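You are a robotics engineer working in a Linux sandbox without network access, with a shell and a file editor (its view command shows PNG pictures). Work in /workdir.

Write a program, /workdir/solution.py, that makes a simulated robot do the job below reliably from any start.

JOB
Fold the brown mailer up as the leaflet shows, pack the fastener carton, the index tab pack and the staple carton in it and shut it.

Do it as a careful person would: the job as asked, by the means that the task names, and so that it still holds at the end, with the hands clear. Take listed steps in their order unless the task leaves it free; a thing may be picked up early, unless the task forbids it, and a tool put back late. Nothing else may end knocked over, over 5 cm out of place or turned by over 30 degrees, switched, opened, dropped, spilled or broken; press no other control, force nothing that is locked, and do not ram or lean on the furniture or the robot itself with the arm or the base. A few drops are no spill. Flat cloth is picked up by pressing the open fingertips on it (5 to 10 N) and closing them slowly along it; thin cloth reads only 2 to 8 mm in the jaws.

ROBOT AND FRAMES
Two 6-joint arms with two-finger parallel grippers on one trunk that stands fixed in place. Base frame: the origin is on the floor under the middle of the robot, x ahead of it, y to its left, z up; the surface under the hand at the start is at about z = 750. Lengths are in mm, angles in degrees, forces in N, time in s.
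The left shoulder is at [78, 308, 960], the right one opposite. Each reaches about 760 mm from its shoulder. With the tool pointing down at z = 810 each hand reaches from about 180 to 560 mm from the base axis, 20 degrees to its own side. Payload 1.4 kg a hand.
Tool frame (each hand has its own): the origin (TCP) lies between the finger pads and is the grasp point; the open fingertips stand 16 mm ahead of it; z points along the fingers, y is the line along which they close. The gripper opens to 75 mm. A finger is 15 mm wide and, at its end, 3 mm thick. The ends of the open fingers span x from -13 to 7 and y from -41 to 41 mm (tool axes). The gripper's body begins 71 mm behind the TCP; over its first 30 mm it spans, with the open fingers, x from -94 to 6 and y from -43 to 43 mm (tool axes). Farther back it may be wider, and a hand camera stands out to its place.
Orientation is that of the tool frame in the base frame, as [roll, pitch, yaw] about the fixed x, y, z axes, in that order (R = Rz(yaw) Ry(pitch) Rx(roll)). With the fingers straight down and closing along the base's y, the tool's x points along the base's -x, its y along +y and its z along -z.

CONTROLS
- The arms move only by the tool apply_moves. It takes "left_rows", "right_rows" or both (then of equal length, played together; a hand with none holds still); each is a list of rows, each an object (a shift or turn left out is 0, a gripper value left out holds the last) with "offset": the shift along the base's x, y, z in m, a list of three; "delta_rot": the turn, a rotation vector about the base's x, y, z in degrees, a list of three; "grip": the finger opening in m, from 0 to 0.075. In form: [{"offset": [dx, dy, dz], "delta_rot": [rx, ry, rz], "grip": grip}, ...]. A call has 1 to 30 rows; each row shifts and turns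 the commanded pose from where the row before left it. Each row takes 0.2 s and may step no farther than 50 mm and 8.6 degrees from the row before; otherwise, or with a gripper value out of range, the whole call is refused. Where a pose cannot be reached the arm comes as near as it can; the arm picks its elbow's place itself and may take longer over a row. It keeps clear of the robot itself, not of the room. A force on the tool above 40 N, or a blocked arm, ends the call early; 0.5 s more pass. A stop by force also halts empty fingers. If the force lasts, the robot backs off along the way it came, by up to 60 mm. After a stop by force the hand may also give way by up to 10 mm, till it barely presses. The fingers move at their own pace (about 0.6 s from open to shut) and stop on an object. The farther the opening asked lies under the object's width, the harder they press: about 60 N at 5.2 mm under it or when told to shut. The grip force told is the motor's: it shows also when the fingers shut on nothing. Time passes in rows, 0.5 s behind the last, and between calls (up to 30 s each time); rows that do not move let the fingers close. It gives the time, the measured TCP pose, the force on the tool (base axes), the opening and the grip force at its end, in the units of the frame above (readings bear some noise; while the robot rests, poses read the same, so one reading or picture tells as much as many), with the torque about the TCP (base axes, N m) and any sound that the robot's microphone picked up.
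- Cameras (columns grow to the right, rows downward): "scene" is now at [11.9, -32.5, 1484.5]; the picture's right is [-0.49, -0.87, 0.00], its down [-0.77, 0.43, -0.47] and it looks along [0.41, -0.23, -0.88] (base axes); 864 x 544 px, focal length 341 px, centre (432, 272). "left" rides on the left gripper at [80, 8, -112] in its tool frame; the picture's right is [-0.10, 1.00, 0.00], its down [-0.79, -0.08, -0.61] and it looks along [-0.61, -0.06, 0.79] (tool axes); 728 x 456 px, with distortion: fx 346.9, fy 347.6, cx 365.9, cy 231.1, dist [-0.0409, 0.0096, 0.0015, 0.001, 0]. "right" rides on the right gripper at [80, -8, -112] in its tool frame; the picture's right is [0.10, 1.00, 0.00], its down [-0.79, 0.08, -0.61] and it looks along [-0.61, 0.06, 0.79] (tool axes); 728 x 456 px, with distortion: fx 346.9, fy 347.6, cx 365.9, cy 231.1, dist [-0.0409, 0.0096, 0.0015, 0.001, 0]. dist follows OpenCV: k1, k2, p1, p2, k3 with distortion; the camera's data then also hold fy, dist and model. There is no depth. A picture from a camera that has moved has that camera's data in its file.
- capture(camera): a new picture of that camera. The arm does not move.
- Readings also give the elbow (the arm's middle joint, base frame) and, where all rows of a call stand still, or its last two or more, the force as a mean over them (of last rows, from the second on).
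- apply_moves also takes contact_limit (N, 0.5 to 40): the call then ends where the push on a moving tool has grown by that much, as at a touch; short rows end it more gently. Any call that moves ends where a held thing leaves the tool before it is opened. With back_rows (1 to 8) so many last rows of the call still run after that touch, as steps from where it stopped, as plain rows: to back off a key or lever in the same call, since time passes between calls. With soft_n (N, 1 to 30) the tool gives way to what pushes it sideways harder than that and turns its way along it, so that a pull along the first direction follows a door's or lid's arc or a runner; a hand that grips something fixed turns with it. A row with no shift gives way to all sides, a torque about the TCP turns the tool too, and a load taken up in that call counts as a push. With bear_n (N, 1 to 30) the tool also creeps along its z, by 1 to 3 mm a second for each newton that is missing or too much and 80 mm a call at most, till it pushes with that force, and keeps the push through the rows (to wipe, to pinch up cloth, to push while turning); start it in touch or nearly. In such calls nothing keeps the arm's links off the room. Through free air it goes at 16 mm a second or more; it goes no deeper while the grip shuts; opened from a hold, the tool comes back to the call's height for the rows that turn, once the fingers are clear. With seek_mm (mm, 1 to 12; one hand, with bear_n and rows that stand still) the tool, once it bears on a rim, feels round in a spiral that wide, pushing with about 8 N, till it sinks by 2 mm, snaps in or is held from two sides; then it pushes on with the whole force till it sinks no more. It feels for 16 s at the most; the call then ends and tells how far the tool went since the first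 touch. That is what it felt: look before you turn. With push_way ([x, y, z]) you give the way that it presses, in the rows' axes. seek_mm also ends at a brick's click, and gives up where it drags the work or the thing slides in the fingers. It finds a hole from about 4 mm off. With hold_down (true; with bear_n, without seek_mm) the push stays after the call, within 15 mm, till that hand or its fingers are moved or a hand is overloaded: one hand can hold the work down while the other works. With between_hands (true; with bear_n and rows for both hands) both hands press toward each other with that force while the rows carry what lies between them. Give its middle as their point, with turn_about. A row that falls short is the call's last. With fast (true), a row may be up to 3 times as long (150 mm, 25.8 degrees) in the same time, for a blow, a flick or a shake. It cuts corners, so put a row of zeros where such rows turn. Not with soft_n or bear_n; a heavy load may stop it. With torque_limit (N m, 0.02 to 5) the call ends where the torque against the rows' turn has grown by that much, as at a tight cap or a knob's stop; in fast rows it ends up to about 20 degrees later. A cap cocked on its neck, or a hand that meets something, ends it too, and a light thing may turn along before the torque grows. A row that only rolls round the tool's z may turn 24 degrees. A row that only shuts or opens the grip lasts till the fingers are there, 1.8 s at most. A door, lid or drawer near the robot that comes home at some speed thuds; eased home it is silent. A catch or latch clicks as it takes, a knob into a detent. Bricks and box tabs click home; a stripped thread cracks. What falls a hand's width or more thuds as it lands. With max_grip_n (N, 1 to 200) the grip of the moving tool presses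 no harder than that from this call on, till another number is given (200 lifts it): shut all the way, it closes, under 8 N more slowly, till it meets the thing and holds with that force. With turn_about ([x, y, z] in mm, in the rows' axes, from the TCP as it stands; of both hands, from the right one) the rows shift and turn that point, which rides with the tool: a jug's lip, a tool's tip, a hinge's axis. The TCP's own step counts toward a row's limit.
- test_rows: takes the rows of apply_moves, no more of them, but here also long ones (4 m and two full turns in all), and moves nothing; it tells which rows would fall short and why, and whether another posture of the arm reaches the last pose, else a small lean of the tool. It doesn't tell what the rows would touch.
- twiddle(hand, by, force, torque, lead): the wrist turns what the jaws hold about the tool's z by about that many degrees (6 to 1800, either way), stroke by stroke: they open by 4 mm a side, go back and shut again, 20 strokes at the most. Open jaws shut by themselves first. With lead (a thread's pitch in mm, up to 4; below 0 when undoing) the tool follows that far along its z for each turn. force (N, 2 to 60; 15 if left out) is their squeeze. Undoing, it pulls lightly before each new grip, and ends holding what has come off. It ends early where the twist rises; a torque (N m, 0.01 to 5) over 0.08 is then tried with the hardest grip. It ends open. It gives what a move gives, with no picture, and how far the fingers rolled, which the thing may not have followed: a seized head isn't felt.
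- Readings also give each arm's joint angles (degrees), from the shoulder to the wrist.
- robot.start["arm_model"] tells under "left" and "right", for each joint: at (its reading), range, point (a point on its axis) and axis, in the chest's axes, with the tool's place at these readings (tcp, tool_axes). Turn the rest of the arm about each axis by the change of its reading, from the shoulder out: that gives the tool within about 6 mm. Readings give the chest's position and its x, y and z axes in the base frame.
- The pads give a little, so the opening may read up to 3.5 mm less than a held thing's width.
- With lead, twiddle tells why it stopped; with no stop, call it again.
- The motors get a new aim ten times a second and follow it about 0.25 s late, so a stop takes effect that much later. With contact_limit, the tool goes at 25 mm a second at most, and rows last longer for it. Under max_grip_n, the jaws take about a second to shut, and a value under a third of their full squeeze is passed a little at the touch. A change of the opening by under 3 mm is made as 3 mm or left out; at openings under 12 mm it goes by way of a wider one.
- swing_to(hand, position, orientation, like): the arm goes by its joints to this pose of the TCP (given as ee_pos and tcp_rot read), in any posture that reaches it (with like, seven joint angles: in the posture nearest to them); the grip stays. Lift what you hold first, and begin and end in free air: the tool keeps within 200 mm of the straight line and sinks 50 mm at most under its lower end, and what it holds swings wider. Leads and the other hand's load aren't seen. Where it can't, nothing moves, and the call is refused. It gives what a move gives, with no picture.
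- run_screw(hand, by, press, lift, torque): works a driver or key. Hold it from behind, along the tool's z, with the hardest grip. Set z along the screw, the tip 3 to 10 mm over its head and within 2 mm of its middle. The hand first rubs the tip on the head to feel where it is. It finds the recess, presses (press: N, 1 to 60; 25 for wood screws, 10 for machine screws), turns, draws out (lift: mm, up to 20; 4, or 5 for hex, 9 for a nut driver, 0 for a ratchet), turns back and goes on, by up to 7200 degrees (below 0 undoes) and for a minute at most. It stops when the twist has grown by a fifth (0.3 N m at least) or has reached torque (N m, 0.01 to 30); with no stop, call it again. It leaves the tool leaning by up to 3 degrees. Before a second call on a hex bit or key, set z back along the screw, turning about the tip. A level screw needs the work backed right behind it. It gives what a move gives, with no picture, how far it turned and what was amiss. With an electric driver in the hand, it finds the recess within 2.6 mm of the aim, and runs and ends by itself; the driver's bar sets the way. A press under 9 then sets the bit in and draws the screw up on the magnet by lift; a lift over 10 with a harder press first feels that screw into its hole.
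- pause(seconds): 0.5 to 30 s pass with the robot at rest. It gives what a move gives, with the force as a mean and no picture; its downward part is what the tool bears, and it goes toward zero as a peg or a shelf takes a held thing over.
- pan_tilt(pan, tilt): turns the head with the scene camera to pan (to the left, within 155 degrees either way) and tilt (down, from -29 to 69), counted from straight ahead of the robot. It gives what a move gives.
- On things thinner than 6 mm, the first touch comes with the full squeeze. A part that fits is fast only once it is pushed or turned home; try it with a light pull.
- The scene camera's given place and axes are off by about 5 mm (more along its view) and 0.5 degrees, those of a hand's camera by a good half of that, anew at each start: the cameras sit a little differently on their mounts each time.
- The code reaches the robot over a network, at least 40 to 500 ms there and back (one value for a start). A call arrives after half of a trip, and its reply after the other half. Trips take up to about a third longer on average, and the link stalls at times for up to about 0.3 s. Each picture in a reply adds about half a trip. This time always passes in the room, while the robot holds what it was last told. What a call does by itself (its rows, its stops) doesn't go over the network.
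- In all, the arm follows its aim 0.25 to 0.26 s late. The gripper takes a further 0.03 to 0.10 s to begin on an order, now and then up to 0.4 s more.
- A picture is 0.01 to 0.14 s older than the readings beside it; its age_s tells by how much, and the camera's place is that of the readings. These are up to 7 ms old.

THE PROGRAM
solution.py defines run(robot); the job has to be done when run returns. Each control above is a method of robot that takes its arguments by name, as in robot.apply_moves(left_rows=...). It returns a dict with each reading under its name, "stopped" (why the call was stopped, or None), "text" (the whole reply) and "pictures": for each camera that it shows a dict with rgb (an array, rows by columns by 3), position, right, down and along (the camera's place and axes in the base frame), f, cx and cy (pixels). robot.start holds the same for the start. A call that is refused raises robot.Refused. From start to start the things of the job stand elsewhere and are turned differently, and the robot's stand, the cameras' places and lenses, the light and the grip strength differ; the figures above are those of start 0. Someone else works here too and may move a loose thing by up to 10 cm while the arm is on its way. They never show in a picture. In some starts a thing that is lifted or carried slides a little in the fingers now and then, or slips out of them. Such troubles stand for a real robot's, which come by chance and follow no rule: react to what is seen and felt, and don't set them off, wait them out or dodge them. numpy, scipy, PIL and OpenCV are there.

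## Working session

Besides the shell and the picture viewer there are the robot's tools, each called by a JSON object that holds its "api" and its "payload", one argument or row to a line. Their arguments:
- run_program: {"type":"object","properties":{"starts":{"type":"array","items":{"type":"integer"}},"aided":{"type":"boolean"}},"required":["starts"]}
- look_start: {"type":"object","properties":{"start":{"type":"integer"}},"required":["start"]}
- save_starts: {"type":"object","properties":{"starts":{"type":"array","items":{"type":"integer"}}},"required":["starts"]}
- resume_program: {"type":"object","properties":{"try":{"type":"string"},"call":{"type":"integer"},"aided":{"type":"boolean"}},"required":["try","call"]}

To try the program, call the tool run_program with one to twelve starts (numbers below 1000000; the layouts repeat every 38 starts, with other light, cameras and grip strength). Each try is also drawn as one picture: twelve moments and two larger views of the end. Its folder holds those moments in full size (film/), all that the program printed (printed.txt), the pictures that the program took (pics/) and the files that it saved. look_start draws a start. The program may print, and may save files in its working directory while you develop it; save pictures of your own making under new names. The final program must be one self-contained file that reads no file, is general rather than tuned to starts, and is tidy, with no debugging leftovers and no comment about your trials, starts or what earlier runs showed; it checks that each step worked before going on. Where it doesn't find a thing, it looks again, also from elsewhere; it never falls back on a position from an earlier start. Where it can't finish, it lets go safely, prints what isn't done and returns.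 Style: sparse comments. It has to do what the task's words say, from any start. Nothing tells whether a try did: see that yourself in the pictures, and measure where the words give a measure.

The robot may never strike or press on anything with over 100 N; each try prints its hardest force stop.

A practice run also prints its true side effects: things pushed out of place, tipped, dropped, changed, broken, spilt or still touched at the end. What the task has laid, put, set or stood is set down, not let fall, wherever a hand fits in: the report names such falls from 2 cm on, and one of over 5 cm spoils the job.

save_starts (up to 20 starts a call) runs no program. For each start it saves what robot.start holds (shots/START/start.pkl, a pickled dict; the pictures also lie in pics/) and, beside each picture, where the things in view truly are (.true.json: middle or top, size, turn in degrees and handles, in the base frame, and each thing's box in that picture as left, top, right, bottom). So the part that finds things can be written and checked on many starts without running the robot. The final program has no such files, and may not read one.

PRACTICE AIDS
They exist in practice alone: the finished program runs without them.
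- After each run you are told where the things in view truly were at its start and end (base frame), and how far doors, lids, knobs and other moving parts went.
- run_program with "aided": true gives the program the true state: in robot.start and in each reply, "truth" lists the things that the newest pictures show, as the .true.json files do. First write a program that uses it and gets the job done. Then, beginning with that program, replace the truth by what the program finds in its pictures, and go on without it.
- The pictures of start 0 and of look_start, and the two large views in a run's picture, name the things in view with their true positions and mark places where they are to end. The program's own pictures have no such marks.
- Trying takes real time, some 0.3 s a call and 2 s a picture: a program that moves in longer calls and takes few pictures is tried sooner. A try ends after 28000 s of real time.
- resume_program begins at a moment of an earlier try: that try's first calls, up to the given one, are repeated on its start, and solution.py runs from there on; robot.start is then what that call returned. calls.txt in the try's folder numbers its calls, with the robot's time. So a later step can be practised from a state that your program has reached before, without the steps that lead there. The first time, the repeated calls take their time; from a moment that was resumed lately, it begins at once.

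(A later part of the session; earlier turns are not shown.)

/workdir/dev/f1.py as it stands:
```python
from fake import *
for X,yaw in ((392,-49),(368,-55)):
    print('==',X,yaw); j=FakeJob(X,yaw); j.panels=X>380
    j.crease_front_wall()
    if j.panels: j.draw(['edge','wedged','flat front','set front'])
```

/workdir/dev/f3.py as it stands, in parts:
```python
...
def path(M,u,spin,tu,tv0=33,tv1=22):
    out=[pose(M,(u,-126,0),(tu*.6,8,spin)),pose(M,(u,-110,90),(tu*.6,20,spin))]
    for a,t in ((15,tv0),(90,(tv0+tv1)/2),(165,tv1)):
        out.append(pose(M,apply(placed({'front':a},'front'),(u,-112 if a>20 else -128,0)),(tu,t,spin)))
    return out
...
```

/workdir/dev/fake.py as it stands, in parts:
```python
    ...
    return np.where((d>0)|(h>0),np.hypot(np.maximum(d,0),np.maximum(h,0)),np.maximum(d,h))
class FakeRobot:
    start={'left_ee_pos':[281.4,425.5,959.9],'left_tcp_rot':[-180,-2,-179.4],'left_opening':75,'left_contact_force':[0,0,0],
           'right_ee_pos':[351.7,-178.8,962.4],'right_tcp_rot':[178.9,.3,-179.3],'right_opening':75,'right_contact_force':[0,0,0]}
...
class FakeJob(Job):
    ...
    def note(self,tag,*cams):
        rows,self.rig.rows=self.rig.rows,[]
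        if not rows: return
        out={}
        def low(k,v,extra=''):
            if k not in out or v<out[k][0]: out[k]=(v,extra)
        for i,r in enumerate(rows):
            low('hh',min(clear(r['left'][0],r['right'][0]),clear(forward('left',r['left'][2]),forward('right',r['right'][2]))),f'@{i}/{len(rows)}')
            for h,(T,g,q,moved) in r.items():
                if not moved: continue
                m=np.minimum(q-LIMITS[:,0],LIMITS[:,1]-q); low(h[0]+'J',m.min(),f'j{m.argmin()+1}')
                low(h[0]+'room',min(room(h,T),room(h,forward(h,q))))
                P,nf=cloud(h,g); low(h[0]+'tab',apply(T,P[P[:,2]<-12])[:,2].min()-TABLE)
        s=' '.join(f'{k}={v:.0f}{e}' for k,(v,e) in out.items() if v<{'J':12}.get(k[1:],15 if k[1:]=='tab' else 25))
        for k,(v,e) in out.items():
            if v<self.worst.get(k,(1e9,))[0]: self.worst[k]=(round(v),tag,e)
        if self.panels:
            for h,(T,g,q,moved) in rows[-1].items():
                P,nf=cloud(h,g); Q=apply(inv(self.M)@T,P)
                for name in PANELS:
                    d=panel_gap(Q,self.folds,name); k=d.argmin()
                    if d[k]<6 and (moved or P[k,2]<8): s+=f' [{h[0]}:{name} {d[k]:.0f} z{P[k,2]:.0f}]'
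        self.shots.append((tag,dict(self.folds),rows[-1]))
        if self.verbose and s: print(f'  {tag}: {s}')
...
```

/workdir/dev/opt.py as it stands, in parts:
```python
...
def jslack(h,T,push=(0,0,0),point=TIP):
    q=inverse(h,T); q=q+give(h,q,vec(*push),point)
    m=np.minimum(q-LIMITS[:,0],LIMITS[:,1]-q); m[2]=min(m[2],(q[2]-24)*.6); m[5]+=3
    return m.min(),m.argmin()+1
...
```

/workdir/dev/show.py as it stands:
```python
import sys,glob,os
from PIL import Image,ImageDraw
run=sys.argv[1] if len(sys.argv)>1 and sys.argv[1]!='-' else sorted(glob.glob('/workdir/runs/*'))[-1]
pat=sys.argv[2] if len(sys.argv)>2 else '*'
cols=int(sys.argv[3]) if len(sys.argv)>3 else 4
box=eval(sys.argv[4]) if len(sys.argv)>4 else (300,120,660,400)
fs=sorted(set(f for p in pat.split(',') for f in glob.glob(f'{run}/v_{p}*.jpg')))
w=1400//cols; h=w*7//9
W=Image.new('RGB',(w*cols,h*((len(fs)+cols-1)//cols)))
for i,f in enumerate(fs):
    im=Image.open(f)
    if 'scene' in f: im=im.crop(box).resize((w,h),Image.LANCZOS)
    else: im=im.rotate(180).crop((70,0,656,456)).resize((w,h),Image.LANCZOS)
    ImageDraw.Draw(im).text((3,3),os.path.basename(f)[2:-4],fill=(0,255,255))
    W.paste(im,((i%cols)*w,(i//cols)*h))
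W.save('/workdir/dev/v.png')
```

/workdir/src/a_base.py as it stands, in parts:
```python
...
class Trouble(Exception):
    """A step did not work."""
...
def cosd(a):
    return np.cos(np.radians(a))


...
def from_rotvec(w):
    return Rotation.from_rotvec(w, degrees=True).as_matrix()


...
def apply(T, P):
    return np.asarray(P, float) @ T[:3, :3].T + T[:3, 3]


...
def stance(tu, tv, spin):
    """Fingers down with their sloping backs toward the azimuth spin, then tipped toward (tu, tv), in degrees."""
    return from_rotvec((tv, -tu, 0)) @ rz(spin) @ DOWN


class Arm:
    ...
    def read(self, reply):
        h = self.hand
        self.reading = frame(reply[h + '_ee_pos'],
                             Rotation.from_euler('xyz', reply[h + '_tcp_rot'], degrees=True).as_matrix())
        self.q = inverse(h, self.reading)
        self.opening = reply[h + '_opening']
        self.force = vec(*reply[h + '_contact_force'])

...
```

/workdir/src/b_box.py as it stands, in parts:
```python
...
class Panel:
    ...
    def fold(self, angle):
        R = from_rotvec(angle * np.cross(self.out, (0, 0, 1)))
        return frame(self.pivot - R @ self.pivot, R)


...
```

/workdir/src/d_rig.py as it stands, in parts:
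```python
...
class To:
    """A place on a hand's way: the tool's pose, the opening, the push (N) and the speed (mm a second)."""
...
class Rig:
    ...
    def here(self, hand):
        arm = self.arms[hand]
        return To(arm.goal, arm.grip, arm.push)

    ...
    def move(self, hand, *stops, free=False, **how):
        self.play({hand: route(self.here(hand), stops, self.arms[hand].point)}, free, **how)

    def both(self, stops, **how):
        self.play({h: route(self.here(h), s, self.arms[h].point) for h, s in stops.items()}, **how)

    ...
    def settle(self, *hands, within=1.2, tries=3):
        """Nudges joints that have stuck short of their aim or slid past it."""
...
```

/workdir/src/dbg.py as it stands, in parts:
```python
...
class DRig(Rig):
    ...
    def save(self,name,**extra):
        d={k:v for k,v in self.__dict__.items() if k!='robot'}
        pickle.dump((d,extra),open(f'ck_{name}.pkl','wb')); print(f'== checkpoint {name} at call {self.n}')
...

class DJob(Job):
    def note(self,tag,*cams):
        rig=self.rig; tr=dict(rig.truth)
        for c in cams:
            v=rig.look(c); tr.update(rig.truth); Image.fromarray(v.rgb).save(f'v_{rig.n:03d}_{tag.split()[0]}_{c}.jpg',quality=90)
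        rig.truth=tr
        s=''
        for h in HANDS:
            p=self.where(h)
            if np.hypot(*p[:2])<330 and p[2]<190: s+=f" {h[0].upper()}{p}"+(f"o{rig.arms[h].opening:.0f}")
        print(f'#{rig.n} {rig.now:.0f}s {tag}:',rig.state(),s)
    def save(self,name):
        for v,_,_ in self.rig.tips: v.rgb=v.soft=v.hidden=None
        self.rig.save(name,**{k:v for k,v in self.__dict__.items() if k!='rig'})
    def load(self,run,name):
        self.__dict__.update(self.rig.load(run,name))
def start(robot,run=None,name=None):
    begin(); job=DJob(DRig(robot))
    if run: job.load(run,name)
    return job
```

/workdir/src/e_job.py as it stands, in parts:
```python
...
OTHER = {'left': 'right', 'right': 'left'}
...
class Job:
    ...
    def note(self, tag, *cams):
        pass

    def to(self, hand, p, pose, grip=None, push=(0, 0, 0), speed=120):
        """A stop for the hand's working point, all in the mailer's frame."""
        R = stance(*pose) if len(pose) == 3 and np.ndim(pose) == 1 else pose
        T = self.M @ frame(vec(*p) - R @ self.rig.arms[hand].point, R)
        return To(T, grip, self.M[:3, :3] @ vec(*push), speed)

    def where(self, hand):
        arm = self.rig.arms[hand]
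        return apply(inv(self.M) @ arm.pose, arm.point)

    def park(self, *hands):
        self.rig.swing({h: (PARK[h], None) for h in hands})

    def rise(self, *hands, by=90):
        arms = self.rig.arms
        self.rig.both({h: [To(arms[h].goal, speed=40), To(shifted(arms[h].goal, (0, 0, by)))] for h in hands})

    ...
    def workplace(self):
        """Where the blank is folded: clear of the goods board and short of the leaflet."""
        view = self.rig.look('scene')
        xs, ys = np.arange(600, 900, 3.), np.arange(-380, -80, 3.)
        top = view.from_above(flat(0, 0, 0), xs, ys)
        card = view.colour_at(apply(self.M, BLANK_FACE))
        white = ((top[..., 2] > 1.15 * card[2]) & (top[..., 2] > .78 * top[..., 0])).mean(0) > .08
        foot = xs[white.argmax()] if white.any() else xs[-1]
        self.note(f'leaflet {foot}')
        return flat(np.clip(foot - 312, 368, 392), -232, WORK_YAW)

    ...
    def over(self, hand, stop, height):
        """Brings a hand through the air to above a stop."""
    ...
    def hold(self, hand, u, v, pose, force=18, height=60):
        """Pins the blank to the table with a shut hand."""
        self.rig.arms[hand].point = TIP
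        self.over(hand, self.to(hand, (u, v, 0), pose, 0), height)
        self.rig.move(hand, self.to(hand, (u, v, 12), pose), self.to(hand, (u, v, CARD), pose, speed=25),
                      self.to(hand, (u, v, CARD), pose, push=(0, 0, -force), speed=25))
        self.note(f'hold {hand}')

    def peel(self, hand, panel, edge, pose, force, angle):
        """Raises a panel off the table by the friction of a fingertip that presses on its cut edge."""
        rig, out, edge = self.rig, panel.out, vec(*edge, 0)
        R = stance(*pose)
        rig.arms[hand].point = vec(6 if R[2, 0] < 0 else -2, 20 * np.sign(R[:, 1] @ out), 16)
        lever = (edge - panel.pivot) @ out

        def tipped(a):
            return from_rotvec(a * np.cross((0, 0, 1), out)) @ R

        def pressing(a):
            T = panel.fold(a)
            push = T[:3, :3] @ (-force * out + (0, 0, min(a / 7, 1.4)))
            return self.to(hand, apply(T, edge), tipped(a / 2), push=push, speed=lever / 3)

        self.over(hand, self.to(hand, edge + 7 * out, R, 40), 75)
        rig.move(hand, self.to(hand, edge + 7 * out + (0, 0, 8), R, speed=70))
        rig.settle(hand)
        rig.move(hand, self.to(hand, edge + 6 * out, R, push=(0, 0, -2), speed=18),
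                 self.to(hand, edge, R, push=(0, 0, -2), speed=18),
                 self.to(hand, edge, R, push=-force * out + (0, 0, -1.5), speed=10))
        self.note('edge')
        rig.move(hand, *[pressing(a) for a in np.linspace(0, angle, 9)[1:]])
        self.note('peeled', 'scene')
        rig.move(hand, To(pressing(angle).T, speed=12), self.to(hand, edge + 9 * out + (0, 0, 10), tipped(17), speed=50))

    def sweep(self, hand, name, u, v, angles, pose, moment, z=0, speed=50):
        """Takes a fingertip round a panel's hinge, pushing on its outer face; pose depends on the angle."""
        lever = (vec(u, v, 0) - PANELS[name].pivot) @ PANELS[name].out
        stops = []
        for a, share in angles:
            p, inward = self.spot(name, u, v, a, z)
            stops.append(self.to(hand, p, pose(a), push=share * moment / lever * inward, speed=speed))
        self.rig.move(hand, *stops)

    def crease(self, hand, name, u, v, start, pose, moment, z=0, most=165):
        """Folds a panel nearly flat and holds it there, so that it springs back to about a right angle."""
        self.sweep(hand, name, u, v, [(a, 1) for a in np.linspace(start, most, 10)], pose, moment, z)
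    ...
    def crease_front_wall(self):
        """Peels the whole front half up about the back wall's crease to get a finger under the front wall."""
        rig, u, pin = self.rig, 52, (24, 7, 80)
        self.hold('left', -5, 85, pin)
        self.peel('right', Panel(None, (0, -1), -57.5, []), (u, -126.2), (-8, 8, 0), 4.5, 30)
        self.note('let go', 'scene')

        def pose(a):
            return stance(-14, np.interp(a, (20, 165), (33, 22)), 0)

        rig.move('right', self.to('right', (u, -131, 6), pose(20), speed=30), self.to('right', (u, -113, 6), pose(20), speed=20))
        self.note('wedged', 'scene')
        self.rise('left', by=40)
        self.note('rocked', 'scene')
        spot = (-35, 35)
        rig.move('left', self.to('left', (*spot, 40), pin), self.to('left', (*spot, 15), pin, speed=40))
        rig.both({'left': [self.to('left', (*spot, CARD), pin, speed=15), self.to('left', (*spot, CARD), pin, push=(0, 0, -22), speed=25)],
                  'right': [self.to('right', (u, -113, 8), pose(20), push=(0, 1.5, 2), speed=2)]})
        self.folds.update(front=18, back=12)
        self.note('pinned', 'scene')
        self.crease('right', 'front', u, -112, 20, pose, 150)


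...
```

{"api": "run_program", "payload": {
  "starts": [38],
  "aided": true
}}

```text
start 38: the program crashed; ended at 180 s after 74 calls; force stops 0; side effects: none; picture: runs/030_start38/film.png
truly, at the start (base frame, mm): brown mailer middle [455.0, -299.0, 751.0], turned -12.0 degrees; fastener carton middle [379.0, 147.0, 766.0], turned -94.0 degrees; brown mailer inside top [456.0, -295.0, 753.0], turned -12.0 degrees; index tab pack middle [464.0, 147.0, 766.0], turned -90.0 degrees; staple carton middle [549.0, 147.0, 766.0], turned -87.0 degrees; brown mailer left outer wall middle [330.0, -272.0, 751.0], turned to -0.0 degrees (shut 90.0, open 0.0); brown mailer left wall top middle [293.0, -264.0, 751.0], turned to -0.0 degrees (shut 90.0, open 0.0); brown mailer left back ear middle [362.0, -186.0, 751.0], turned to 0.0 degrees (shut 90.0, open 0.0); brown mailer left inner wall middle [257.0, -255.0, 751.0], turned to -0.0 degrees (shut 90.0, open 0.0); brown mailer left front ear middle [323.0, -363.0, 751.0], turned to -0.0 degrees (shut 90.0, open 0.0); brown mailer left lid wing middle [390.0, -98.0, 751.0], turned to 0.0 degrees (shut 90.0, open 0.0); brown mailer back wall middle [475.0, -209.0, 751.0], turned to -0.0 degrees (shut 90.0, open 0.0); brown mailer front wall middle [435.0, -389.0, 751.0], turned to 0.0 degrees (shut 90.0, open 0.0); brown mailer lid middle [495.0, -121.0, 751.0], turned to 0.0 degrees (shut 90.0, open 0.0); brown mailer right back ear middle [588.0, -236.0, 751.0], turned to 0.0 degrees (shut 90.0, open 0.0); brown mailer right outer wall middle [580.0, -327.0, 751.0], turned to -0.0 degrees (shut 90.0, open 0.0)
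truly, at the end (base frame, mm): brown mailer middle [411.0, -229.0, 752.0], turned -50.0 degrees; fastener carton middle [379.0, 147.0, 766.0], turned -94.0 degrees; brown mailer inside top [414.0, -227.0, 753.0], turned -50.0 degrees; index tab pack middle [464.0, 147.0, 766.0], turned -90.0 degrees; staple carton middle [549.0, 147.0, 766.0], turned -87.0 degrees; brown mailer right front ear middle [416.0, -376.0, 752.0], turned to 0.0 degrees (shut 90.0, open 0.0); brown mailer front wall middle [341.0, -288.0, 752.0], turned to 0.0 degrees (shut 90.0, open 0.0); brown mailer left front ear middle [268.0, -199.0, 752.0], turned to 0.0 degrees (shut 90.0, open 0.0); brown mailer right outer wall middle [493.0, -327.0, 752.0], turned to 0.0 degrees (shut 90.0, open 0.0); brown mailer right wall top middle [518.0, -356.0, 752.0], turned to -0.1 degrees (shut 90.0, open 0.0); brown mailer right inner wall middle [542.0, -385.0, 752.0], turned to 0.1 degrees (shut 90.0, open 0.0); brown mailer left outer wall middle [329.0, -131.0, 752.0], turned to 0.0 degrees (shut 90.0, open 0.0); brown mailer right back ear middle [555.0, -260.0, 752.0], turned to 0.0 degrees (shut 90.0, open 0.0); brown mailer left wall top middle [305.0, -102.0, 752.0], turned to -0.0 degrees (shut 90.0, open 0.0); brown mailer back wall middle [482.0, -170.0, 751.0], turned to -0.0 degrees (shut 90.0, open 0.0); cleaning drawer middle [413.0, -650.0, 637.0], slid to 0.0 (shut 0.0, open 270.0)
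truly, parts that move: brown mailer left outer wall turns from 90 (shut) to 0 (open) degrees: -0 at the start, -0 to -0 on the way, 0 at the end; brown mailer left wall top turns from 90 (shut) to 0 (open) degrees: -0 at the start, -0 to -0 on the way, -0 at the end; brown mailer left back ear turns from 90 (shut) to 0 (open) degrees: 0 at the start, 0 to 0.1 on the way, 0 at the end; brown mailer left inner wall turns from 90 (shut) to 0 (open) degrees: -0 at the start, -0 to -0 on the way, -0 at the end; brown mailer left front ear turns from 90 (shut) to 0 (open) degrees: -0 at the start, -0 to -0 on the way, 0 at the end; brown mailer left lid wing turns from 90 (shut) to 0 (open) degrees: 0 at the start, 0 to 0.1 on the way, 0.1 at the end; brown mailer back wall turns from 90 (shut) to 0 (open) degrees: -0 at the start, -0 to -0 on the way, -0 at the end; brown mailer front wall turns from 90 (shut) to 0 (open) degrees: 0 at the start, 0 to 0 on the way, 0 at the end
Traceback (most recent call last):
  File "solution.py", line 5, in run
    job.crease_front_wall(); job.rise(*HANDS); job.park(*HANDS); job.note('done','scene'); job.save('front')
    ~~~~~~~~~~~~~~~~~~~~~^^
  File "/workdir/src/e_job.py", line 244, in crease_front_wall
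    self.hold('left', -5, 85, pin)
    ~~~~~~~~~^^^^^^^^^^^^^^^^^^^^^
  File "/workdir/src/e_job.py", line 180, in hold
    self.over(hand, self.to(hand, (u, v, 0), pose, 0), height)
    ~~~~~~~~~^^^^^^^^^^^^^^^^^^^^^^^^^^^^^^^^^^^^^^^^^^^^^^^^^
  File "/workdir/src/e_job.py", line 175, in over
    self.rig.swing({hand: (shifted(stop.T, (0, 0, max(top - there, 0))), stop.grip)})
    ~~~~~~~~~~~~~~^^^^^^^^^^^^^^^^^^^^^^^^^^^^^^^^^^^^^^^^^^^^^^^^^^^^^^^^^^^^^^^^^^^
  File "/workdir/src/d_rig.py", line 113, in swing
    self.play(paths, free=True)
    ~~~~~~~~~^^^^^^^^^^^^^^^^^^
  File "/workdir/src/d_rig.py", line 53, in play
    raise Trouble(f'the {h} arm cannot reach {row.T[:3, 3].round()} {q.round()}')
a_base.Trouble: the left arm cannot reach [ 462. -169.  826.] [46. 76. 21. 56. 95. 75.]
```

```bash
cd /workdir; dev/o
```

```text
#23 58s survey [4, 4] 0.65 [ 443.3 -304.7] -13.4: M=455,-299,751 -12 t0  
#24 58s leaflet 789.0: M=455,-299,751 -12 t0  
#24 58s drag [(-60, 160, 2.7), (70, -95, 2.7)] 49: M=455,-299,751 -12 t0  
#27 73s short [array([10.5, -1.4,  0. ]), array([-12.1,   3.5,   0. ])]: M=423,-248,751 -38 t0   L[-24.4 220.3  -0.8]o0 R[-58.6 -59.8   2.5]o0
#28 74s short [array([ 9.4, -1.9,  0. ]), array([-10.3,   2.3,   0. ])]: M=423,-247,751 -39 t0   L[-23.5 221.   -0.8]o0 R[-60.7 -59.    2.3]o0
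#29 76s short [array([ 8.3, -2.3,  0. ]), array([-8. ,  0.4,  0. ])]: M=422,-246,752 -39 t0   L[-22.5 221.6  -0.5]o0 R[-63.4 -57.6   2.5]o0
#30 77s short [array([ 7.1, -3. ,  0. ]), array([-5.2, -1.4,  0. ])]: M=422,-245,752 -40 t0   L[-21.4 222.5  -0.5]o0 R[-66.5 -56.5   2.1]o0
#31 78s short [array([ 4.3, -2.9,  0. ]), array([-1.5, -3.5,  0. ])]: M=421,-244,752 -41 t0   L[-18.7 223.1  -0.3]o0 R[-70.6 -55.4   2. ]o0
#32 80s short [array([ 3., -3.,  0.]), array([ 0.4, -4.2,  0. ])]: M=420,-243,752 -41 t0   L[-17.5 223.5  -0.1]o0 R[-72.6 -55.2   2.2]o0
#33 81s short [array([ 1.5, -2.2,  0. ]), array([ 1.1, -4.2,  0. ])]: M=420,-243,752 -41 t0   L[-15.9 223.1   0.1]o0 R[-73.2 -55.3   2.2]o0
#34 82s short [array([ 0. , -2.1,  0. ]), array([ 2. , -4.2,  0. ])]: M=421,-243,752 -42 t0   L[-14.4 223.3   0.2]o0 R[-74.1 -55.5   1.9]o0
#40 94s dragged [ 409.8 -248.6] -43.3: M=421,-244,752 -42 t0  
#40 94s drag [(-115, 85, 2.7), (205, -30, 2.7)] 99: M=421,-244,752 -42 t0  
#43 105s short [array([4.1, 4.7, 0. ]), array([-6.1, -2.3,  0. ])]: M=411,-232,751 -49 t0   L[-124.9   95.2    0.2]o0 R[176.6 -55.    1.1]o0
#44 106s short [array([3.8, 3.9, 0. ]), array([-5.5, -2. ,  0. ])]: M=411,-232,752 -49 t0   L[-125.1   96.     0.2]o0 R[176.4 -55.7   0.8]o0
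#45 107s short [array([2.7, 2.3, 0. ]), array([-4.3, -1.9,  0. ])]: M=411,-231,751 -49 t0   L[-125.4   97.9   -0.1]o0 R[175.5 -56.6   0.9]o0
#46 109s short [array([-0.6, -0.6,  0. ]), array([-2.3, -1.9,  0. ])]: M=411,-230,752 -50 t0   L[-125.   102.3    0.5]o0 R[174.1 -57.8   0.8]o0
#51 118s dragged [ 400.3 -234. ] -51.1: M=411,-229,752 -50 t0  
#73 179s survey [4, 4] 0.84 [ 400.  -232.9] -51.1: M=411,-229,752 -50 t0  
#74 179s placed: M=411,-229,752 -50 t0  
== checkpoint placed at call 74
  File "solution.py", line 5, in run
    job.crease_front_wall(); job.rise(*HANDS); job.park(*HANDS); job.note('done','scene'); job.save('front')
    ~~~~~~~~~~~~~~~~~~~~~^^
  File "/workdir/src/e_job.py", line 244, in crease_front_wall
    self.hold('left', -5, 85, pin)
    ~~~~~~~~~^^^^^^^^^^^^^^^^^^^^^
  File "/workdir/src/e_job.py", line 180, in hold
    self.over(hand, self.to(hand, (u, v, 0), pose, 0), height)
```

```bash
cd /workdir; python3 - <<'E'
s=open('dev/fake.py').read()
s=s.replace("m=np.minimum(q-LIMITS[:,0],LIMITS[:,1]-q); low(","m=np.minimum(q-LIMITS[:,0],LIMITS[:,1]-q); m[2]=min(m[2],stretch(q)); low(")
s=s.replace("class FakeRobot:","def stretch(q):\n    return .5*(516.2-np.sqrt(264**2+252.2**2+2*264*252.2*cosd(max(q[2]-13.76,0))))-2 if q[2]>13.76 else q[2]-16\nclass FakeRobot:")
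open('dev/fake.py','w').write(s)
s=open('dev/opt.py').read()
s=s.replace("m[2]=min(m[2],(q[2]-24)*.6)","m[2]=min(m[2],stretch(q))")
open('dev/opt.py','w').write(s)
s=open('src/e_job.py').read()
s=s.replace("rig, u, pin = self.rig, 52, (24, 7, 80)","rig, u, pin = self.rig, 52, (34, 10, 70)").replace("self.hold('left', -5, 85, pin)","self.hold('left', -20, 85, pin)").replace("368, 392)","368, 388)")
open('src/e_job.py','w').write(s)
E
cd dev; sed -i 's/((392,-49),(368,-55))/((400,-49),(360,-55))/' f1.py; python3 f1.py
cat > ../solution.py <<'E'
import sys; sys.path.insert(0,'/workdir/src')
from dbg import *
def run(robot):
    job=start(robot,'030_start38','placed')
    job.crease_front_wall(); job.rise(*HANDS); job.park(*HANDS); job.note('done','scene'); job.save('front')
E
```

```text
== 400 -49
  hold left:  [l:back -1 z16]
  edge:  [r:front 0 z16]
  wedged:  [r:front 1 z16]
  pinned:  [l:base -1 z16] [r:front -1 z-1]
  flat front:  [r:front -1 z16]
  set front:  [l:left front ear 5 z-104]
== 360 -55
  let go: rroom=21
  wedged: rroom=14
  pinned: lroom=2
```

{"api": "resume_program", "payload": {
  "try": "030_start38",
  "call": 74,
  "aided": true
}}

```text
start 38: the program ran to its end; ended at 246 s after 27 calls; force stops 0; side effects: none; picture: runs/031_start38/film.png
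truly, at the start (base frame, mm): brown mailer middle [455.0, -299.0, 751.0], turned -12.0 degrees; fastener carton middle [379.0, 147.0, 766.0], turned -94.0 degrees; brown mailer inside top [456.0, -295.0, 753.0], turned -12.0 degrees; index tab pack middle [464.0, 147.0, 766.0], turned -90.0 degrees; staple carton middle [549.0, 147.0, 766.0], turned -87.0 degrees; brown mailer left outer wall middle [330.0, -272.0, 751.0], turned to -0.0 degrees (shut 90.0, open 0.0); brown mailer left wall top middle [293.0, -264.0, 751.0], turned to -0.0 degrees (shut 90.0, open 0.0); brown mailer left back ear middle [362.0, -186.0, 751.0], turned to 0.0 degrees (shut 90.0, open 0.0); brown mailer left inner wall middle [257.0, -255.0, 751.0], turned to -0.0 degrees (shut 90.0, open 0.0); brown mailer left front ear middle [323.0, -363.0, 751.0], turned to -0.0 degrees (shut 90.0, open 0.0); brown mailer left lid wing middle [390.0, -98.0, 751.0], turned to 0.0 degrees (shut 90.0, open 0.0); brown mailer back wall middle [475.0, -209.0, 751.0], turned to -0.0 degrees (shut 90.0, open 0.0); brown mailer front wall middle [435.0, -389.0, 751.0], turned to 0.0 degrees (shut 90.0, open 0.0); brown mailer lid middle [495.0, -121.0, 751.0], turned to 0.0 degrees (shut 90.0, open 0.0); brown mailer right back ear middle [588.0, -236.0, 751.0], turned to 0.0 degrees (shut 90.0, open 0.0); brown mailer right outer wall middle [580.0, -327.0, 751.0], turned to -0.0 degrees (shut 90.0, open 0.0)
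truly, at the end (base frame, mm): brown mailer middle [412.0, -230.0, 751.0], turned -50.0 degrees; fastener carton middle [379.0, 147.0, 766.0], turned -94.0 degrees; brown mailer inside top [415.0, -228.0, 753.0], turned -50.0 degrees; index tab pack middle [464.0, 147.0, 766.0], turned -90.0 degrees; staple carton middle [549.0, 147.0, 766.0], turned -87.0 degrees; brown mailer right front ear middle [417.0, -377.0, 752.0], turned to -0.0 degrees (shut 90.0, open 0.0); brown mailer front wall middle [342.0, -289.0, 752.0], turned to 0.1 degrees (shut 90.0, open 0.0); brown mailer left front ear middle [269.0, -200.0, 752.0], turned to 0.0 degrees (shut 90.0, open 0.0); brown mailer right outer wall middle [495.0, -328.0, 752.0], turned to 0.0 degrees (shut 90.0, open 0.0); brown mailer right wall top middle [519.0, -357.0, 752.0], turned to -0.1 degrees (shut 90.0, open 0.0); brown mailer right inner wall middle [543.0, -386.0, 752.0], turned to 0.1 degrees (shut 90.0, open 0.0); brown mailer left outer wall middle [330.0, -132.0, 752.0], turned to 0.0 degrees (shut 90.0, open 0.0); brown mailer left wall top middle [306.0, -103.0, 752.0], turned to -0.0 degrees (shut 90.0, open 0.0); brown mailer right back ear middle [556.0, -261.0, 752.0], turned to 0.0 degrees (shut 90.0, open 0.0); cleaning drawer middle [413.0, -650.0, 637.0], slid to 0.0 (shut 0.0, open 270.0); brown mailer back wall middle [483.0, -171.0, 752.0], turned to 0.0 degrees (shut 90.0, open 0.0)
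truly, parts that move: brown mailer left outer wall turns from 90 (shut) to 0 (open) degrees: -0 at the start, -0 to -0 on the way, 0 at the end; brown mailer left wall top turns from 90 (shut) to 0 (open) degrees: -0 at the start, -0 to -0 on the way, -0 at the end; brown mailer left back ear turns from 90 (shut) to 0 (open) degrees: 0 at the start, 0 to 0.1 on the way, 0 at the end; brown mailer left inner wall turns from 90 (shut) to 0 (open) degrees: -0 at the start, -0 to -0 on the way, -0 at the end; brown mailer left front ear turns from 90 (shut) to 0 (open) degrees: -0 at the start, -0 to -0 on the way, 0 at the end; brown mailer left lid wing turns from 90 (shut) to 0 (open) degrees: 0 at the start, 0 to 0.1 on the way, 0.1 at the end; brown mailer back wall turns from 90 (shut) to 0 (open) degrees: -0 at the start, -0 to -0 on the way, 0 at the end; brown mailer front wall turns from 90 (shut) to 0 (open) degrees: 0 at the start, -0.1 to 0.1 on the way, 0.1 at the end
```

```bash
cd /workdir; dev/o
```

```text
#76 189s hold left: M=411,-229,752 -50 t0   L[-29.8  80.3  -7.5]o0
#82 200s edge: M=411,-229,752 -50 t0   L[-29.7  80.2  -7.5]o0 R[  55.9 -125.4    1.3]o40
#84 202s peeled: M=411,-229,752 -50 t0   L[-29.6  80.2  -7.5]o0 R[ 61.3 -85.8  95.2]o40
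#86 206s let go: M=411,-229,752 -50 t0   L[-29.6  80.2  -7.5]o0 R[  52.6 -136.    10.2]o40
#88 209s wedged: M=411,-229,752 -50 t0   L[-29.6  80.2  -7.5]o0 R[  56.4 -112.1    6.8]o40
#90 212s rocked: M=412,-230,752 -50 t0   L[-19.4  82.8  38.7]o0 R[  57.  -111.6    6.8]o40
#93 219s pinned: M=412,-230,751 -50 t0   L[-44.5  30.8 -10. ]o0 R[  53.6 -104.4   14.7]o40
#96 233s flat front: M=412,-230,751 -50 t0   L[-44.5  30.9 -10.1]o0 R[58.6 -2.4 12.6]o40
#98 236s set front: M=412,-230,751 -50 t0   L[-44.5  31.  -10.1]o0 R[ 53.1 -70.8  51. ]o40
#101 246s done: M=412,-230,751 -50 t0  
== checkpoint front at call 101
```

```bash
cd /workdir; python3 - <<'E'
s=open('src/e_job.py').read()
s=s.replace("""        self.note('edge')
        rig.move(hand, *[pressing(a) for a in np.linspace(0, angle, 9)[1:]])""","""        self.note('edge', hand)
        for a in (1, 2, 3, 5, 8):
            rig.move(hand, pressing(a)); self.note(f'p{a}', hand)
        raise Trouble
        rig.move(hand, *[pressing(a) for a in np.linspace(0, angle, 9)[1:]])""")
s=s.replace("""        rig.settle(hand)
        rig.move(hand, self.to(hand, edge + 6 * out, R, push=(0, 0, -2), speed=18),
""","""        rig.settle(hand)
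        self.note('above', hand)
        rig.move(hand, self.to(hand, edge + 6 * out, R, push=(0, 0, -2), speed=18))
        self.note('down', hand)
        rig.move(hand,
""")
open('/tmp/e_job.py','w').write(s)
s=open('src/dbg.py').read()
s=s.replace("""(f"o{rig.arms[h].opening:.0f}")""","""(f"o{rig.arms[h].opening:.0f}")+(f" F{self.M[:3,:3].T@rig.arms[h].force}" if self.forces else '')""").replace("class DJob(Job):","class DJob(Job):\n    forces=False")
open('src/dbg.py','w').write(s)
E
cp src/e_job.py /tmp/e_keep.py; cp /tmp/e_job.py src/e_job.py; sed -i "s/    job.crease_front_wall/    job.forces=True; job.crease_front_wall/" solution.py
```

```text
(no output)
```

{"api": "resume_program", "payload": {
  "try": "030_start38",
  "call": 74,
  "aided": true
}}

```text
start 38: the program crashed; ended at 209 s after 21 calls; force stops 0; side effects: mailer front is still touched; mailer back is still touched; picture: runs/032_start38/film.png
truly, at the start (base frame, mm): brown mailer middle [455.0, -299.0, 751.0], turned -12.0 degrees; fastener carton middle [379.0, 147.0, 766.0], turned -94.0 degrees; brown mailer inside top [456.0, -295.0, 753.0], turned -12.0 degrees; index tab pack middle [464.0, 147.0, 766.0], turned -90.0 degrees; staple carton middle [549.0, 147.0, 766.0], turned -87.0 degrees; brown mailer left outer wall middle [330.0, -272.0, 751.0], turned to -0.0 degrees (shut 90.0, open 0.0); brown mailer left wall top middle [293.0, -264.0, 751.0], turned to -0.0 degrees (shut 90.0, open 0.0); brown mailer left back ear middle [362.0, -186.0, 751.0], turned to 0.0 degrees (shut 90.0, open 0.0); brown mailer left inner wall middle [257.0, -255.0, 751.0], turned to -0.0 degrees (shut 90.0, open 0.0); brown mailer left front ear middle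 [323.0, -363.0, 751.0], turned to -0.0 degrees (shut 90.0, open 0.0); brown mailer left lid wing middle [390.0, -98.0, 751.0], turned to 0.0 degrees (shut 90.0, open 0.0); brown mailer back wall middle [475.0, -209.0, 751.0], turned to -0.0 degrees (shut 90.0, open 0.0); brown mailer front wall middle [435.0, -389.0, 751.0], turned to 0.0 degrees (shut 90.0, open 0.0); brown mailer lid middle [495.0, -121.0, 751.0], turned to 0.0 degrees (shut 90.0, open 0.0); brown mailer right back ear middle [588.0, -236.0, 751.0], turned to 0.0 degrees (shut 90.0, open 0.0); brown mailer right outer wall middle [580.0, -327.0, 751.0], turned to -0.0 degrees (shut 90.0, open 0.0)
truly, at the end (base frame, mm): brown mailer middle [412.0, -229.0, 758.0], turned -50.0 degrees; fastener carton middle [379.0, 147.0, 766.0], turned -94.0 degrees; brown mailer inside top [415.0, -226.0, 759.0], turned -50.0 degrees; index tab pack middle [464.0, 147.0, 766.0], turned -90.0 degrees; staple carton middle [549.0, 147.0, 766.0], turned -87.0 degrees; brown mailer back wall middle [482.0, -170.0, 751.0], turned to 6.0 degrees (shut 90.0, open 0.0); brown mailer front wall middle [342.0, -288.0, 768.0], turned to 2.3 degrees (shut 90.0, open 0.0); brown mailer right front ear middle [417.0, -375.0, 768.0], turned to 0.0 degrees (shut 90.0, open 0.0); brown mailer left back ear middle [407.0, -82.0, 751.0], turned to 0.0 degrees (shut 90.0, open 0.0); brown mailer lid middle [552.0, -112.0, 751.0], turned to 0.0 degrees (shut 90.0, open 0.0); brown mailer left lid wing middle [482.0, -30.0, 752.0], turned to 0.1 degrees (shut 90.0, open 0.0); brown mailer left outer wall middle [330.0, -131.0, 758.0], turned to 1.1 degrees (shut 90.0, open 0.0); brown mailer right outer wall middle [494.0, -327.0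, 758.0], turned to 1.0 degrees (shut 90.0, open 0.0); brown mailer right back ear middle [555.0, -260.0, 752.0], turned to 0.0 degrees (shut 90.0, open 0.0); brown mailer right wall top middle [519.0, -356.0, 759.0], turned to -0.1 degrees (shut 90.0, open 0.0); brown mailer left wall top middle [306.0, -102.0, 759.0], turned to -0.0 degrees (shut 90.0, open 0.0)
truly, parts that move: brown mailer left outer wall turns from 90 (shut) to 0 (open) degrees: -0 at the start, -0 to 1.1 on the way, 1.1 at the end; brown mailer left wall top turns from 90 (shut) to 0 (open) degrees: -0 at the start, -0 to -0 on the way, -0 at the end; brown mailer left back ear turns from 90 (shut) to 0 (open) degrees: 0 at the start, 0 to 0 on the way, 0 at the end; brown mailer left inner wall turns from 90 (shut) to 0 (open) degrees: -0 at the start, -0 to -0 on the way, -0 at the end; brown mailer left front ear turns from 90 (shut) to 0 (open) degrees: -0 at the start, -0 to -0 on the way, 0 at the end; brown mailer left lid wing turns from 90 (shut) to 0 (open) degrees: 0 at the start, 0 to 0.1 on the way, 0.1 at the end; brown mailer back wall turns from 90 (shut) to 0 (open) degrees: -0 at the start, -0 to 6 on the way, 6 at the end; brown mailer front wall turns from 90 (shut) to 0 (open) degrees: 0 at the start, 0 to 2.3 on the way, 2.3 at the end
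Traceback (most recent call last):
  File "solution.py", line 5, in run
    job.forces=True; job.crease_front_wall(); job.rise(*HANDS); job.park(*HANDS); job.note('done','scene'); job.save('front')
                     ~~~~~~~~~~~~~~~~~~~~~^^
  File "/workdir/src/e_job.py", line 251, in crease_front_wall
    self.peel('right', Panel(None, (0, -1), -57.5, []), (u, -126.2), (-8, 8, 0), 4.5, 30)
    ~~~~~~~~~^^^^^^^^^^^^^^^^^^^^^^^^^^^^^^^^^^^^^^^^^^^^^^^^^^^^^^^^^^^^^^^^^^^^^^^^^^^^
  File "/workdir/src/e_job.py", line 212, in peel
    raise Trouble
a_base.Trouble
```

```bash
cd /workdir; dev/o | head -9; cp /tmp/e_keep.py src/e_job.py; python3 - <<'E'
import glob
from PIL import Image,ImageDraw
run=sorted(glob.glob('/workdir/runs/*'))[-1]
fs=sorted(glob.glob(run+'/v_*right.jpg'))
W=Image.new('RGB',(1400,2*260))
for i,f in enumerate(fs):
    im=Image.open(f).crop((290,170,465,300)).resize((350,260),Image.LANCZOS); ImageDraw.Draw(im).text((3,3),f.split('/')[-1],fill=(0,255,255)); W.paste(im,(i%4*350,i//4*260))
W.save('dev/v.png')
E
```

```text
#76 189s hold left: M=411,-229,752 -50 t0   L[-29.1  80.9  -7.5]o0 F[ 0.4  0.6 20.8]
#81 196s above: M=411,-229,752 -50 t0   L[-29.1  80.8  -7.6]o0 F[-1.8 -0.8 21.6] R[  52.1 -132.4    7.3]o40 F[ 3.   0.5 -2.2]
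#83 198s down: M=411,-229,752 -50 t0   L[-29.   80.9  -7.6]o0 F[-1.1 -0.6 20.4] R[  53.3 -132.4    0.9]o40 F[ 1.2 -0.3  8.3]
#85 201s edge: M=411,-229,752 -50 t0   L[-29.1  81.   -7.6]o0 F[-1.6 -0.1 21.3] R[  53.9 -125.5    1.5]o40 F[-0.7 -5.3  5.5]
#87 202s p1: M=411,-229,752 -50 t0   L[-29.   81.   -7.6]o0 F[-2.6  0.7 21.5] R[  53.2 -124.2    2.9]o40 F[ 1.3 -3.1 -1.9]
#89 204s p2: M=412,-229,753 -50 t1 B=1.1  L[-29.   81.   -7.6]o0 F[-2.9  0.7 21.8] R[  53.1 -124.4    5.8]o40 F[ 3.  -1.7 -2. ]
#91 205s p3: M=412,-229,753 -50 t2 B=1.6  L[-29.   81.   -7.6]o0 F[-2.4  0.2 23.1] R[  53.2 -124.     7.5]o40 F[ 2.7 -1.7 -2.5]
#93 207s p5: M=412,-229,755 -50 t3 F=1.2 B=3.5 lo=0.6 ro=0.6  L[-29.   81.1  -7.6]o0 F[-2.1  0.4 22.5] R[  53.3 -123.6   14.8]o40 F[ 2.1 -1.7 -2.2]
#95 209s p8: M=412,-229,758 -50 t6 F=2.3 B=6.0 lo=1.1 ro=1.0  L[-29.   81.1  -7.6]o0 F[-2.8  0.3 21.5] R[  53.3 -122.6   24.4]o40 F[ 2.1 -2.1 -2.5]
```

View /workdir/dev/v.png

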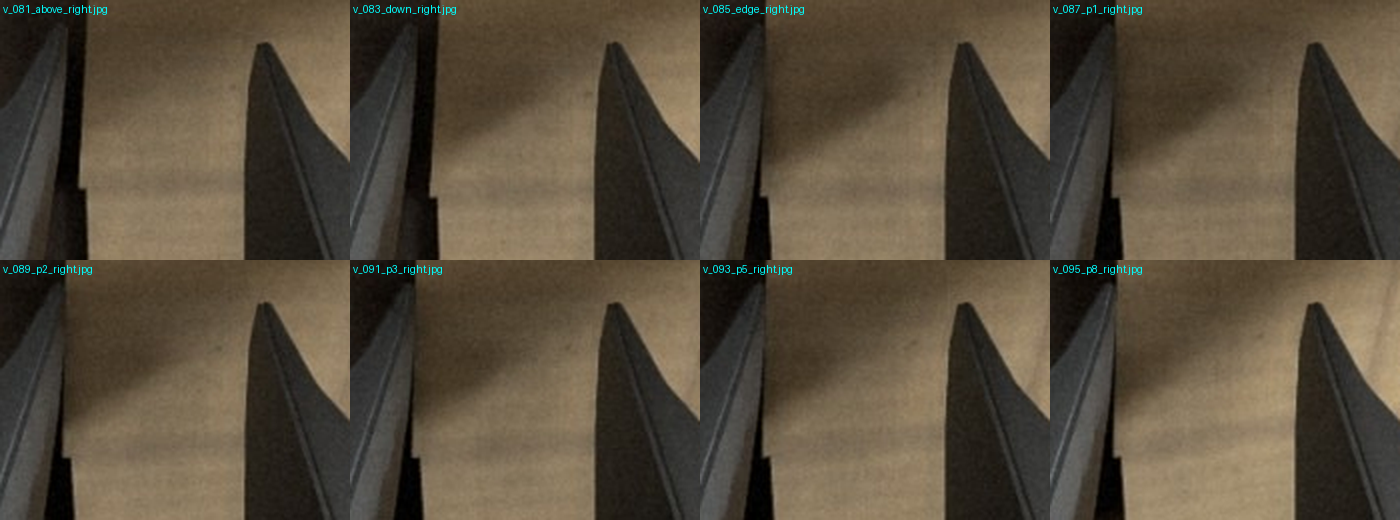

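```bash
cd /workdir; python3 - <<'E'
s=open('src/e_job.py').read()
a=s.index('    def peel(self'); b=s.index('    def sweep(self')
s=s[:a]+'''    def peel(self, hand, panel, edge, pose, force, angle):
        """Raises a panel off the table by the friction of a fingertip that presses on its cut edge."""
        rig, out, edge = self.rig, panel.out, vec(*edge, 0)
        R = stance(*pose)
        rig.arms[hand].point = vec(6 if R[2, 0] < 0 else -2, 20 * np.sign(R[:, 1] @ out), 16)
        lever = (edge - panel.pivot) @ out
        pin = rig.here(OTHER[hand])
        braced = To(pin.T, push=pin.push + self.M[:3, :3] @ (.6 * force * out), speed=10)

        def tipped(a):
            return from_rotvec(a * np.cross((0, 0, 1), out)) @ R

        def pressing(a, speed):
            T = panel.fold(a)
            push = T[:3, :3] @ (-force * out + (0, 0, min(a / 7, 1.4)))
            return self.to(hand, apply(T, edge), tipped(a / 2), push=push, speed=speed)

        self.over(hand, self.to(hand, edge + 8 * out, R, 40), 75)
        for _ in range(4):
            rig.move(hand, self.to(hand, edge + 8 * out + (0, 0, 8), R, speed=70))
            rig.settle(hand)
            rig.move(hand, self.to(hand, edge + 7 * out, R, push=(0, 0, -1.5), speed=18),
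                     self.to(hand, edge, R, push=(0, 0, -1), speed=18))
            rig.both({hand: [self.to(hand, edge, R, push=-force * out + (0, 0, -1), speed=10)], OTHER[hand]: [braced]})
            self.note('edge')
            rig.move(hand, pressing(0, 5), pressing(300 / lever, 6), pressing(700 / lever, 12),
                     *[pressing(a, lever / 3) for a in np.linspace(700 / lever, angle, 6)[1:]])
            slid = (edge - apply(inv(panel.fold(angle)), self.where(hand))) @ out
            self.note(f'peeled {slid:.1f}', 'scene')
            rig.both({hand: [To(pressing(angle, 0).T, speed=12)], OTHER[hand]: [To(pin.T, push=pin.push, speed=12)]})
            rig.move(hand, self.to(hand, edge + 9 * out + (0, 0, 10), tipped(17), speed=50))
            if slid < 10:
                return
            force += .8
        raise Trouble('the card does not come off the table')

'''+s[b:]
s=s.replace("(-8, 8, 0), 4.5, 30)","(-8, 8, 0), 7, 30)").replace("self.hold('left', -20, 85, pin)","self.hold('left', -20, 85, pin, 22)")
open('src/e_job.py','w').write(s)
E
```

```text
(no output)
```

{"api": "resume_program", "payload": {
  "try": "030_start38",
  "call": 74,
  "aided": true
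}}

```text
start 38: the program ran to its end; ended at 250 s after 28 calls; force stops 0; side effects: none; picture: runs/033_start38/film.png
truly, at the start (base frame, mm): brown mailer middle [455.0, -299.0, 751.0], turned -12.0 degrees; fastener carton middle [379.0, 147.0, 766.0], turned -94.0 degrees; brown mailer inside top [456.0, -295.0, 753.0], turned -12.0 degrees; index tab pack middle [464.0, 147.0, 766.0], turned -90.0 degrees; staple carton middle [549.0, 147.0, 766.0], turned -87.0 degrees; brown mailer left outer wall middle [330.0, -272.0, 751.0], turned to -0.0 degrees (shut 90.0, open 0.0); brown mailer left wall top middle [293.0, -264.0, 751.0], turned to -0.0 degrees (shut 90.0, open 0.0); brown mailer left back ear middle [362.0, -186.0, 751.0], turned to 0.0 degrees (shut 90.0, open 0.0); brown mailer left inner wall middle [257.0, -255.0, 751.0], turned to -0.0 degrees (shut 90.0, open 0.0); brown mailer left front ear middle [323.0, -363.0, 751.0], turned to -0.0 degrees (shut 90.0, open 0.0); brown mailer left lid wing middle [390.0, -98.0, 751.0], turned to 0.0 degrees (shut 90.0, open 0.0); brown mailer back wall middle [475.0, -209.0, 751.0], turned to -0.0 degrees (shut 90.0, open 0.0); brown mailer front wall middle [435.0, -389.0, 751.0], turned to 0.0 degrees (shut 90.0, open 0.0); brown mailer lid middle [495.0, -121.0, 751.0], turned to 0.0 degrees (shut 90.0, open 0.0); brown mailer right back ear middle [588.0, -236.0, 751.0], turned to 0.0 degrees (shut 90.0, open 0.0); brown mailer right outer wall middle [580.0, -327.0, 751.0], turned to -0.0 degrees (shut 90.0, open 0.0)
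truly, at the end (base frame, mm): brown mailer middle [418.0, -225.0, 759.0], turned -49.0 degrees; fastener carton middle [379.0, 147.0, 766.0], turned -94.0 degrees; brown mailer inside top [421.0, -222.0, 760.0], turned -49.0 degrees; index tab pack middle [464.0, 147.0, 766.0], turned -90.0 degrees; staple carton middle [549.0, 147.0, 766.0], turned -87.0 degrees; brown mailer right front ear middle [447.0, -351.0, 800.0], turned to -12.9 degrees (shut 90.0, open 0.0); brown mailer front wall middle [376.0, -260.0, 801.0], turned to 87.2 degrees (shut 90.0, open 0.0); brown mailer left front ear middle [297.0, -177.0, 800.0], turned to -12.9 degrees (shut 90.0, open 0.0); brown mailer right outer wall middle [501.0, -322.0, 759.0], turned to 0.0 degrees (shut 90.0, open 0.0); brown mailer right wall top middle [525.0, -351.0, 759.0], turned to -0.1 degrees (shut 90.0, open 0.0); brown mailer right inner wall middle [550.0, -379.0, 759.0], turned to 0.1 degrees (shut 90.0, open 0.0); brown mailer left outer wall middle [334.0, -128.0, 759.0], turned to 0.0 degrees (shut 90.0, open 0.0); brown mailer left wall top middle [310.0, -99.0, 759.0], turned to -0.0 degrees (shut 90.0, open 0.0); cleaning drawer middle [413.0, -650.0, 637.0], slid to 0.0 (shut 0.0, open 270.0); brown mailer right back ear middle [561.0, -254.0, 752.0], turned to 0.0 degrees (shut 90.0, open 0.0); brown mailer back wall middle [487.0, -165.0, 752.0], turned to 7.4 degrees (shut 90.0, open 0.0)
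truly, parts that move: brown mailer left outer wall turns from 90 (shut) to 0 (open) degrees: -0 at the start, -0 to 3.5 on the way, 0 at the end; brown mailer left wall top turns from 90 (shut) to 0 (open) degrees: -0 at the start, -0 to -0 on the way, -0 at the end; brown mailer left back ear turns from 90 (shut) to 0 (open) degrees: 0 at the start, 0 to 0.1 on the way, 0.1 at the end; brown mailer left inner wall turns from 90 (shut) to 0 (open) degrees: -0 at the start, -0 to -0 on the way, -0 at the end; brown mailer left front ear turns from 90 (shut) to 0 (open) degrees: -0 at the start, -27.9 to -0 on the way, -12.9 at the end; brown mailer left lid wing turns from 90 (shut) to 0 (open) degrees: 0 at the start, 0 to 0.1 on the way, 0.1 at the end; brown mailer back wall turns from 90 (shut) to 0 (open) degrees: -0 at the start, -0 to 25.1 on the way, 7.4 at the end; brown mailer front wall turns from 90 (shut) to 0 (open) degrees: 0 at the start, 0 to 147.2 on the way, 87.2 at the end
```

```bash
cd /workdir; dev/o; python3 dev/show.py - '*' 4
```

```text
#76 190s hold left: M=411,-229,752 -50 t0   L[-30.6  79.4 -10.5]o0 F[-0.3  0.5 24.1]
#82 200s edge: M=411,-229,752 -50 t0   L[-30.9  73.9 -11.9]o0 F[-3.7  3.  24. ] R[  56.1 -124.5    1.6]o41 F[-1.  -8.2  2.6]
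#84 205s peeled 2.9: M=416,-226,776 -50 t25 F=7.4 B=25.1 lo=3.5 ro=3.2  L[-30.7  74.1 -11.8]o0 F[-2.5  3.9 23.4] R[  56.5 -101.1   88.2]o40 F[ 0.4 -5.5 -1.6]
#87 210s let go: M=412,-229,755 -50 t3 B=3.4 lo=0.6 ro=0.6  L[-30.6  79.9 -11.6]o0 F[-3.7 -0.3 24.9] R[  52.5 -135.5    9.6]o40 F[0.5 1.  1.3]
#89 212s wedged: M=412,-229,758 -50 t6 B=6.2 lo=1.2 ro=1.2  L[-30.6  80.  -11.6]o0 F[-3.5 -1.7 25.7] R[  55.4 -117.3    4. ]o40 F[-2.7 -2.7  1.6]
#91 216s rocked: M=414,-228,758 -50 t7 B=6.5 lo=0.6 ro=0.6  L[-18.1  81.8  38.1]o0 F[-0.2  0.1  0. ] R[  54.8 -113.     4. ]o40 F[-2.  -0.8  0.4]
#94 222s pinned: M=417,-225,751 -49 t0 F=19.2 B=7.6 lo=0.6 ro=0.6  L[-41.8  30.1  -8.5]o0 F[ 0.1  0.4 22.9] R[  55.  -107.1    9.8]o40 F[ 0.5 -1.6 -4.4]
#97 236s flat front: M=417,-225,751 -49 t0 F=147.2 B=7.6 lfe=-27.9 rfe=-27.9  L[-41.6  30.3  -8.6]o0 F[-0.2  0.7 23.6] R[53.9 -6.3 30.5]o40 F[-0.8 -5.9 10.2]
#99 240s set front: M=417,-225,751 -49 t0 F=87.2 B=7.6 lfe=-12.9 rfe=-12.9  L[-41.7  30.4  -8.6]o0 F[-1.9  0.4 25.1] R[ 53.2 -69.8  51.1]o40 F[ 2.7  2.4 -1.5]
#102 249s done: M=418,-225,759 -49 t8 F=87.2 B=7.4 lfe=-12.9 rfe=-12.9 
== checkpoint front at call 102
```

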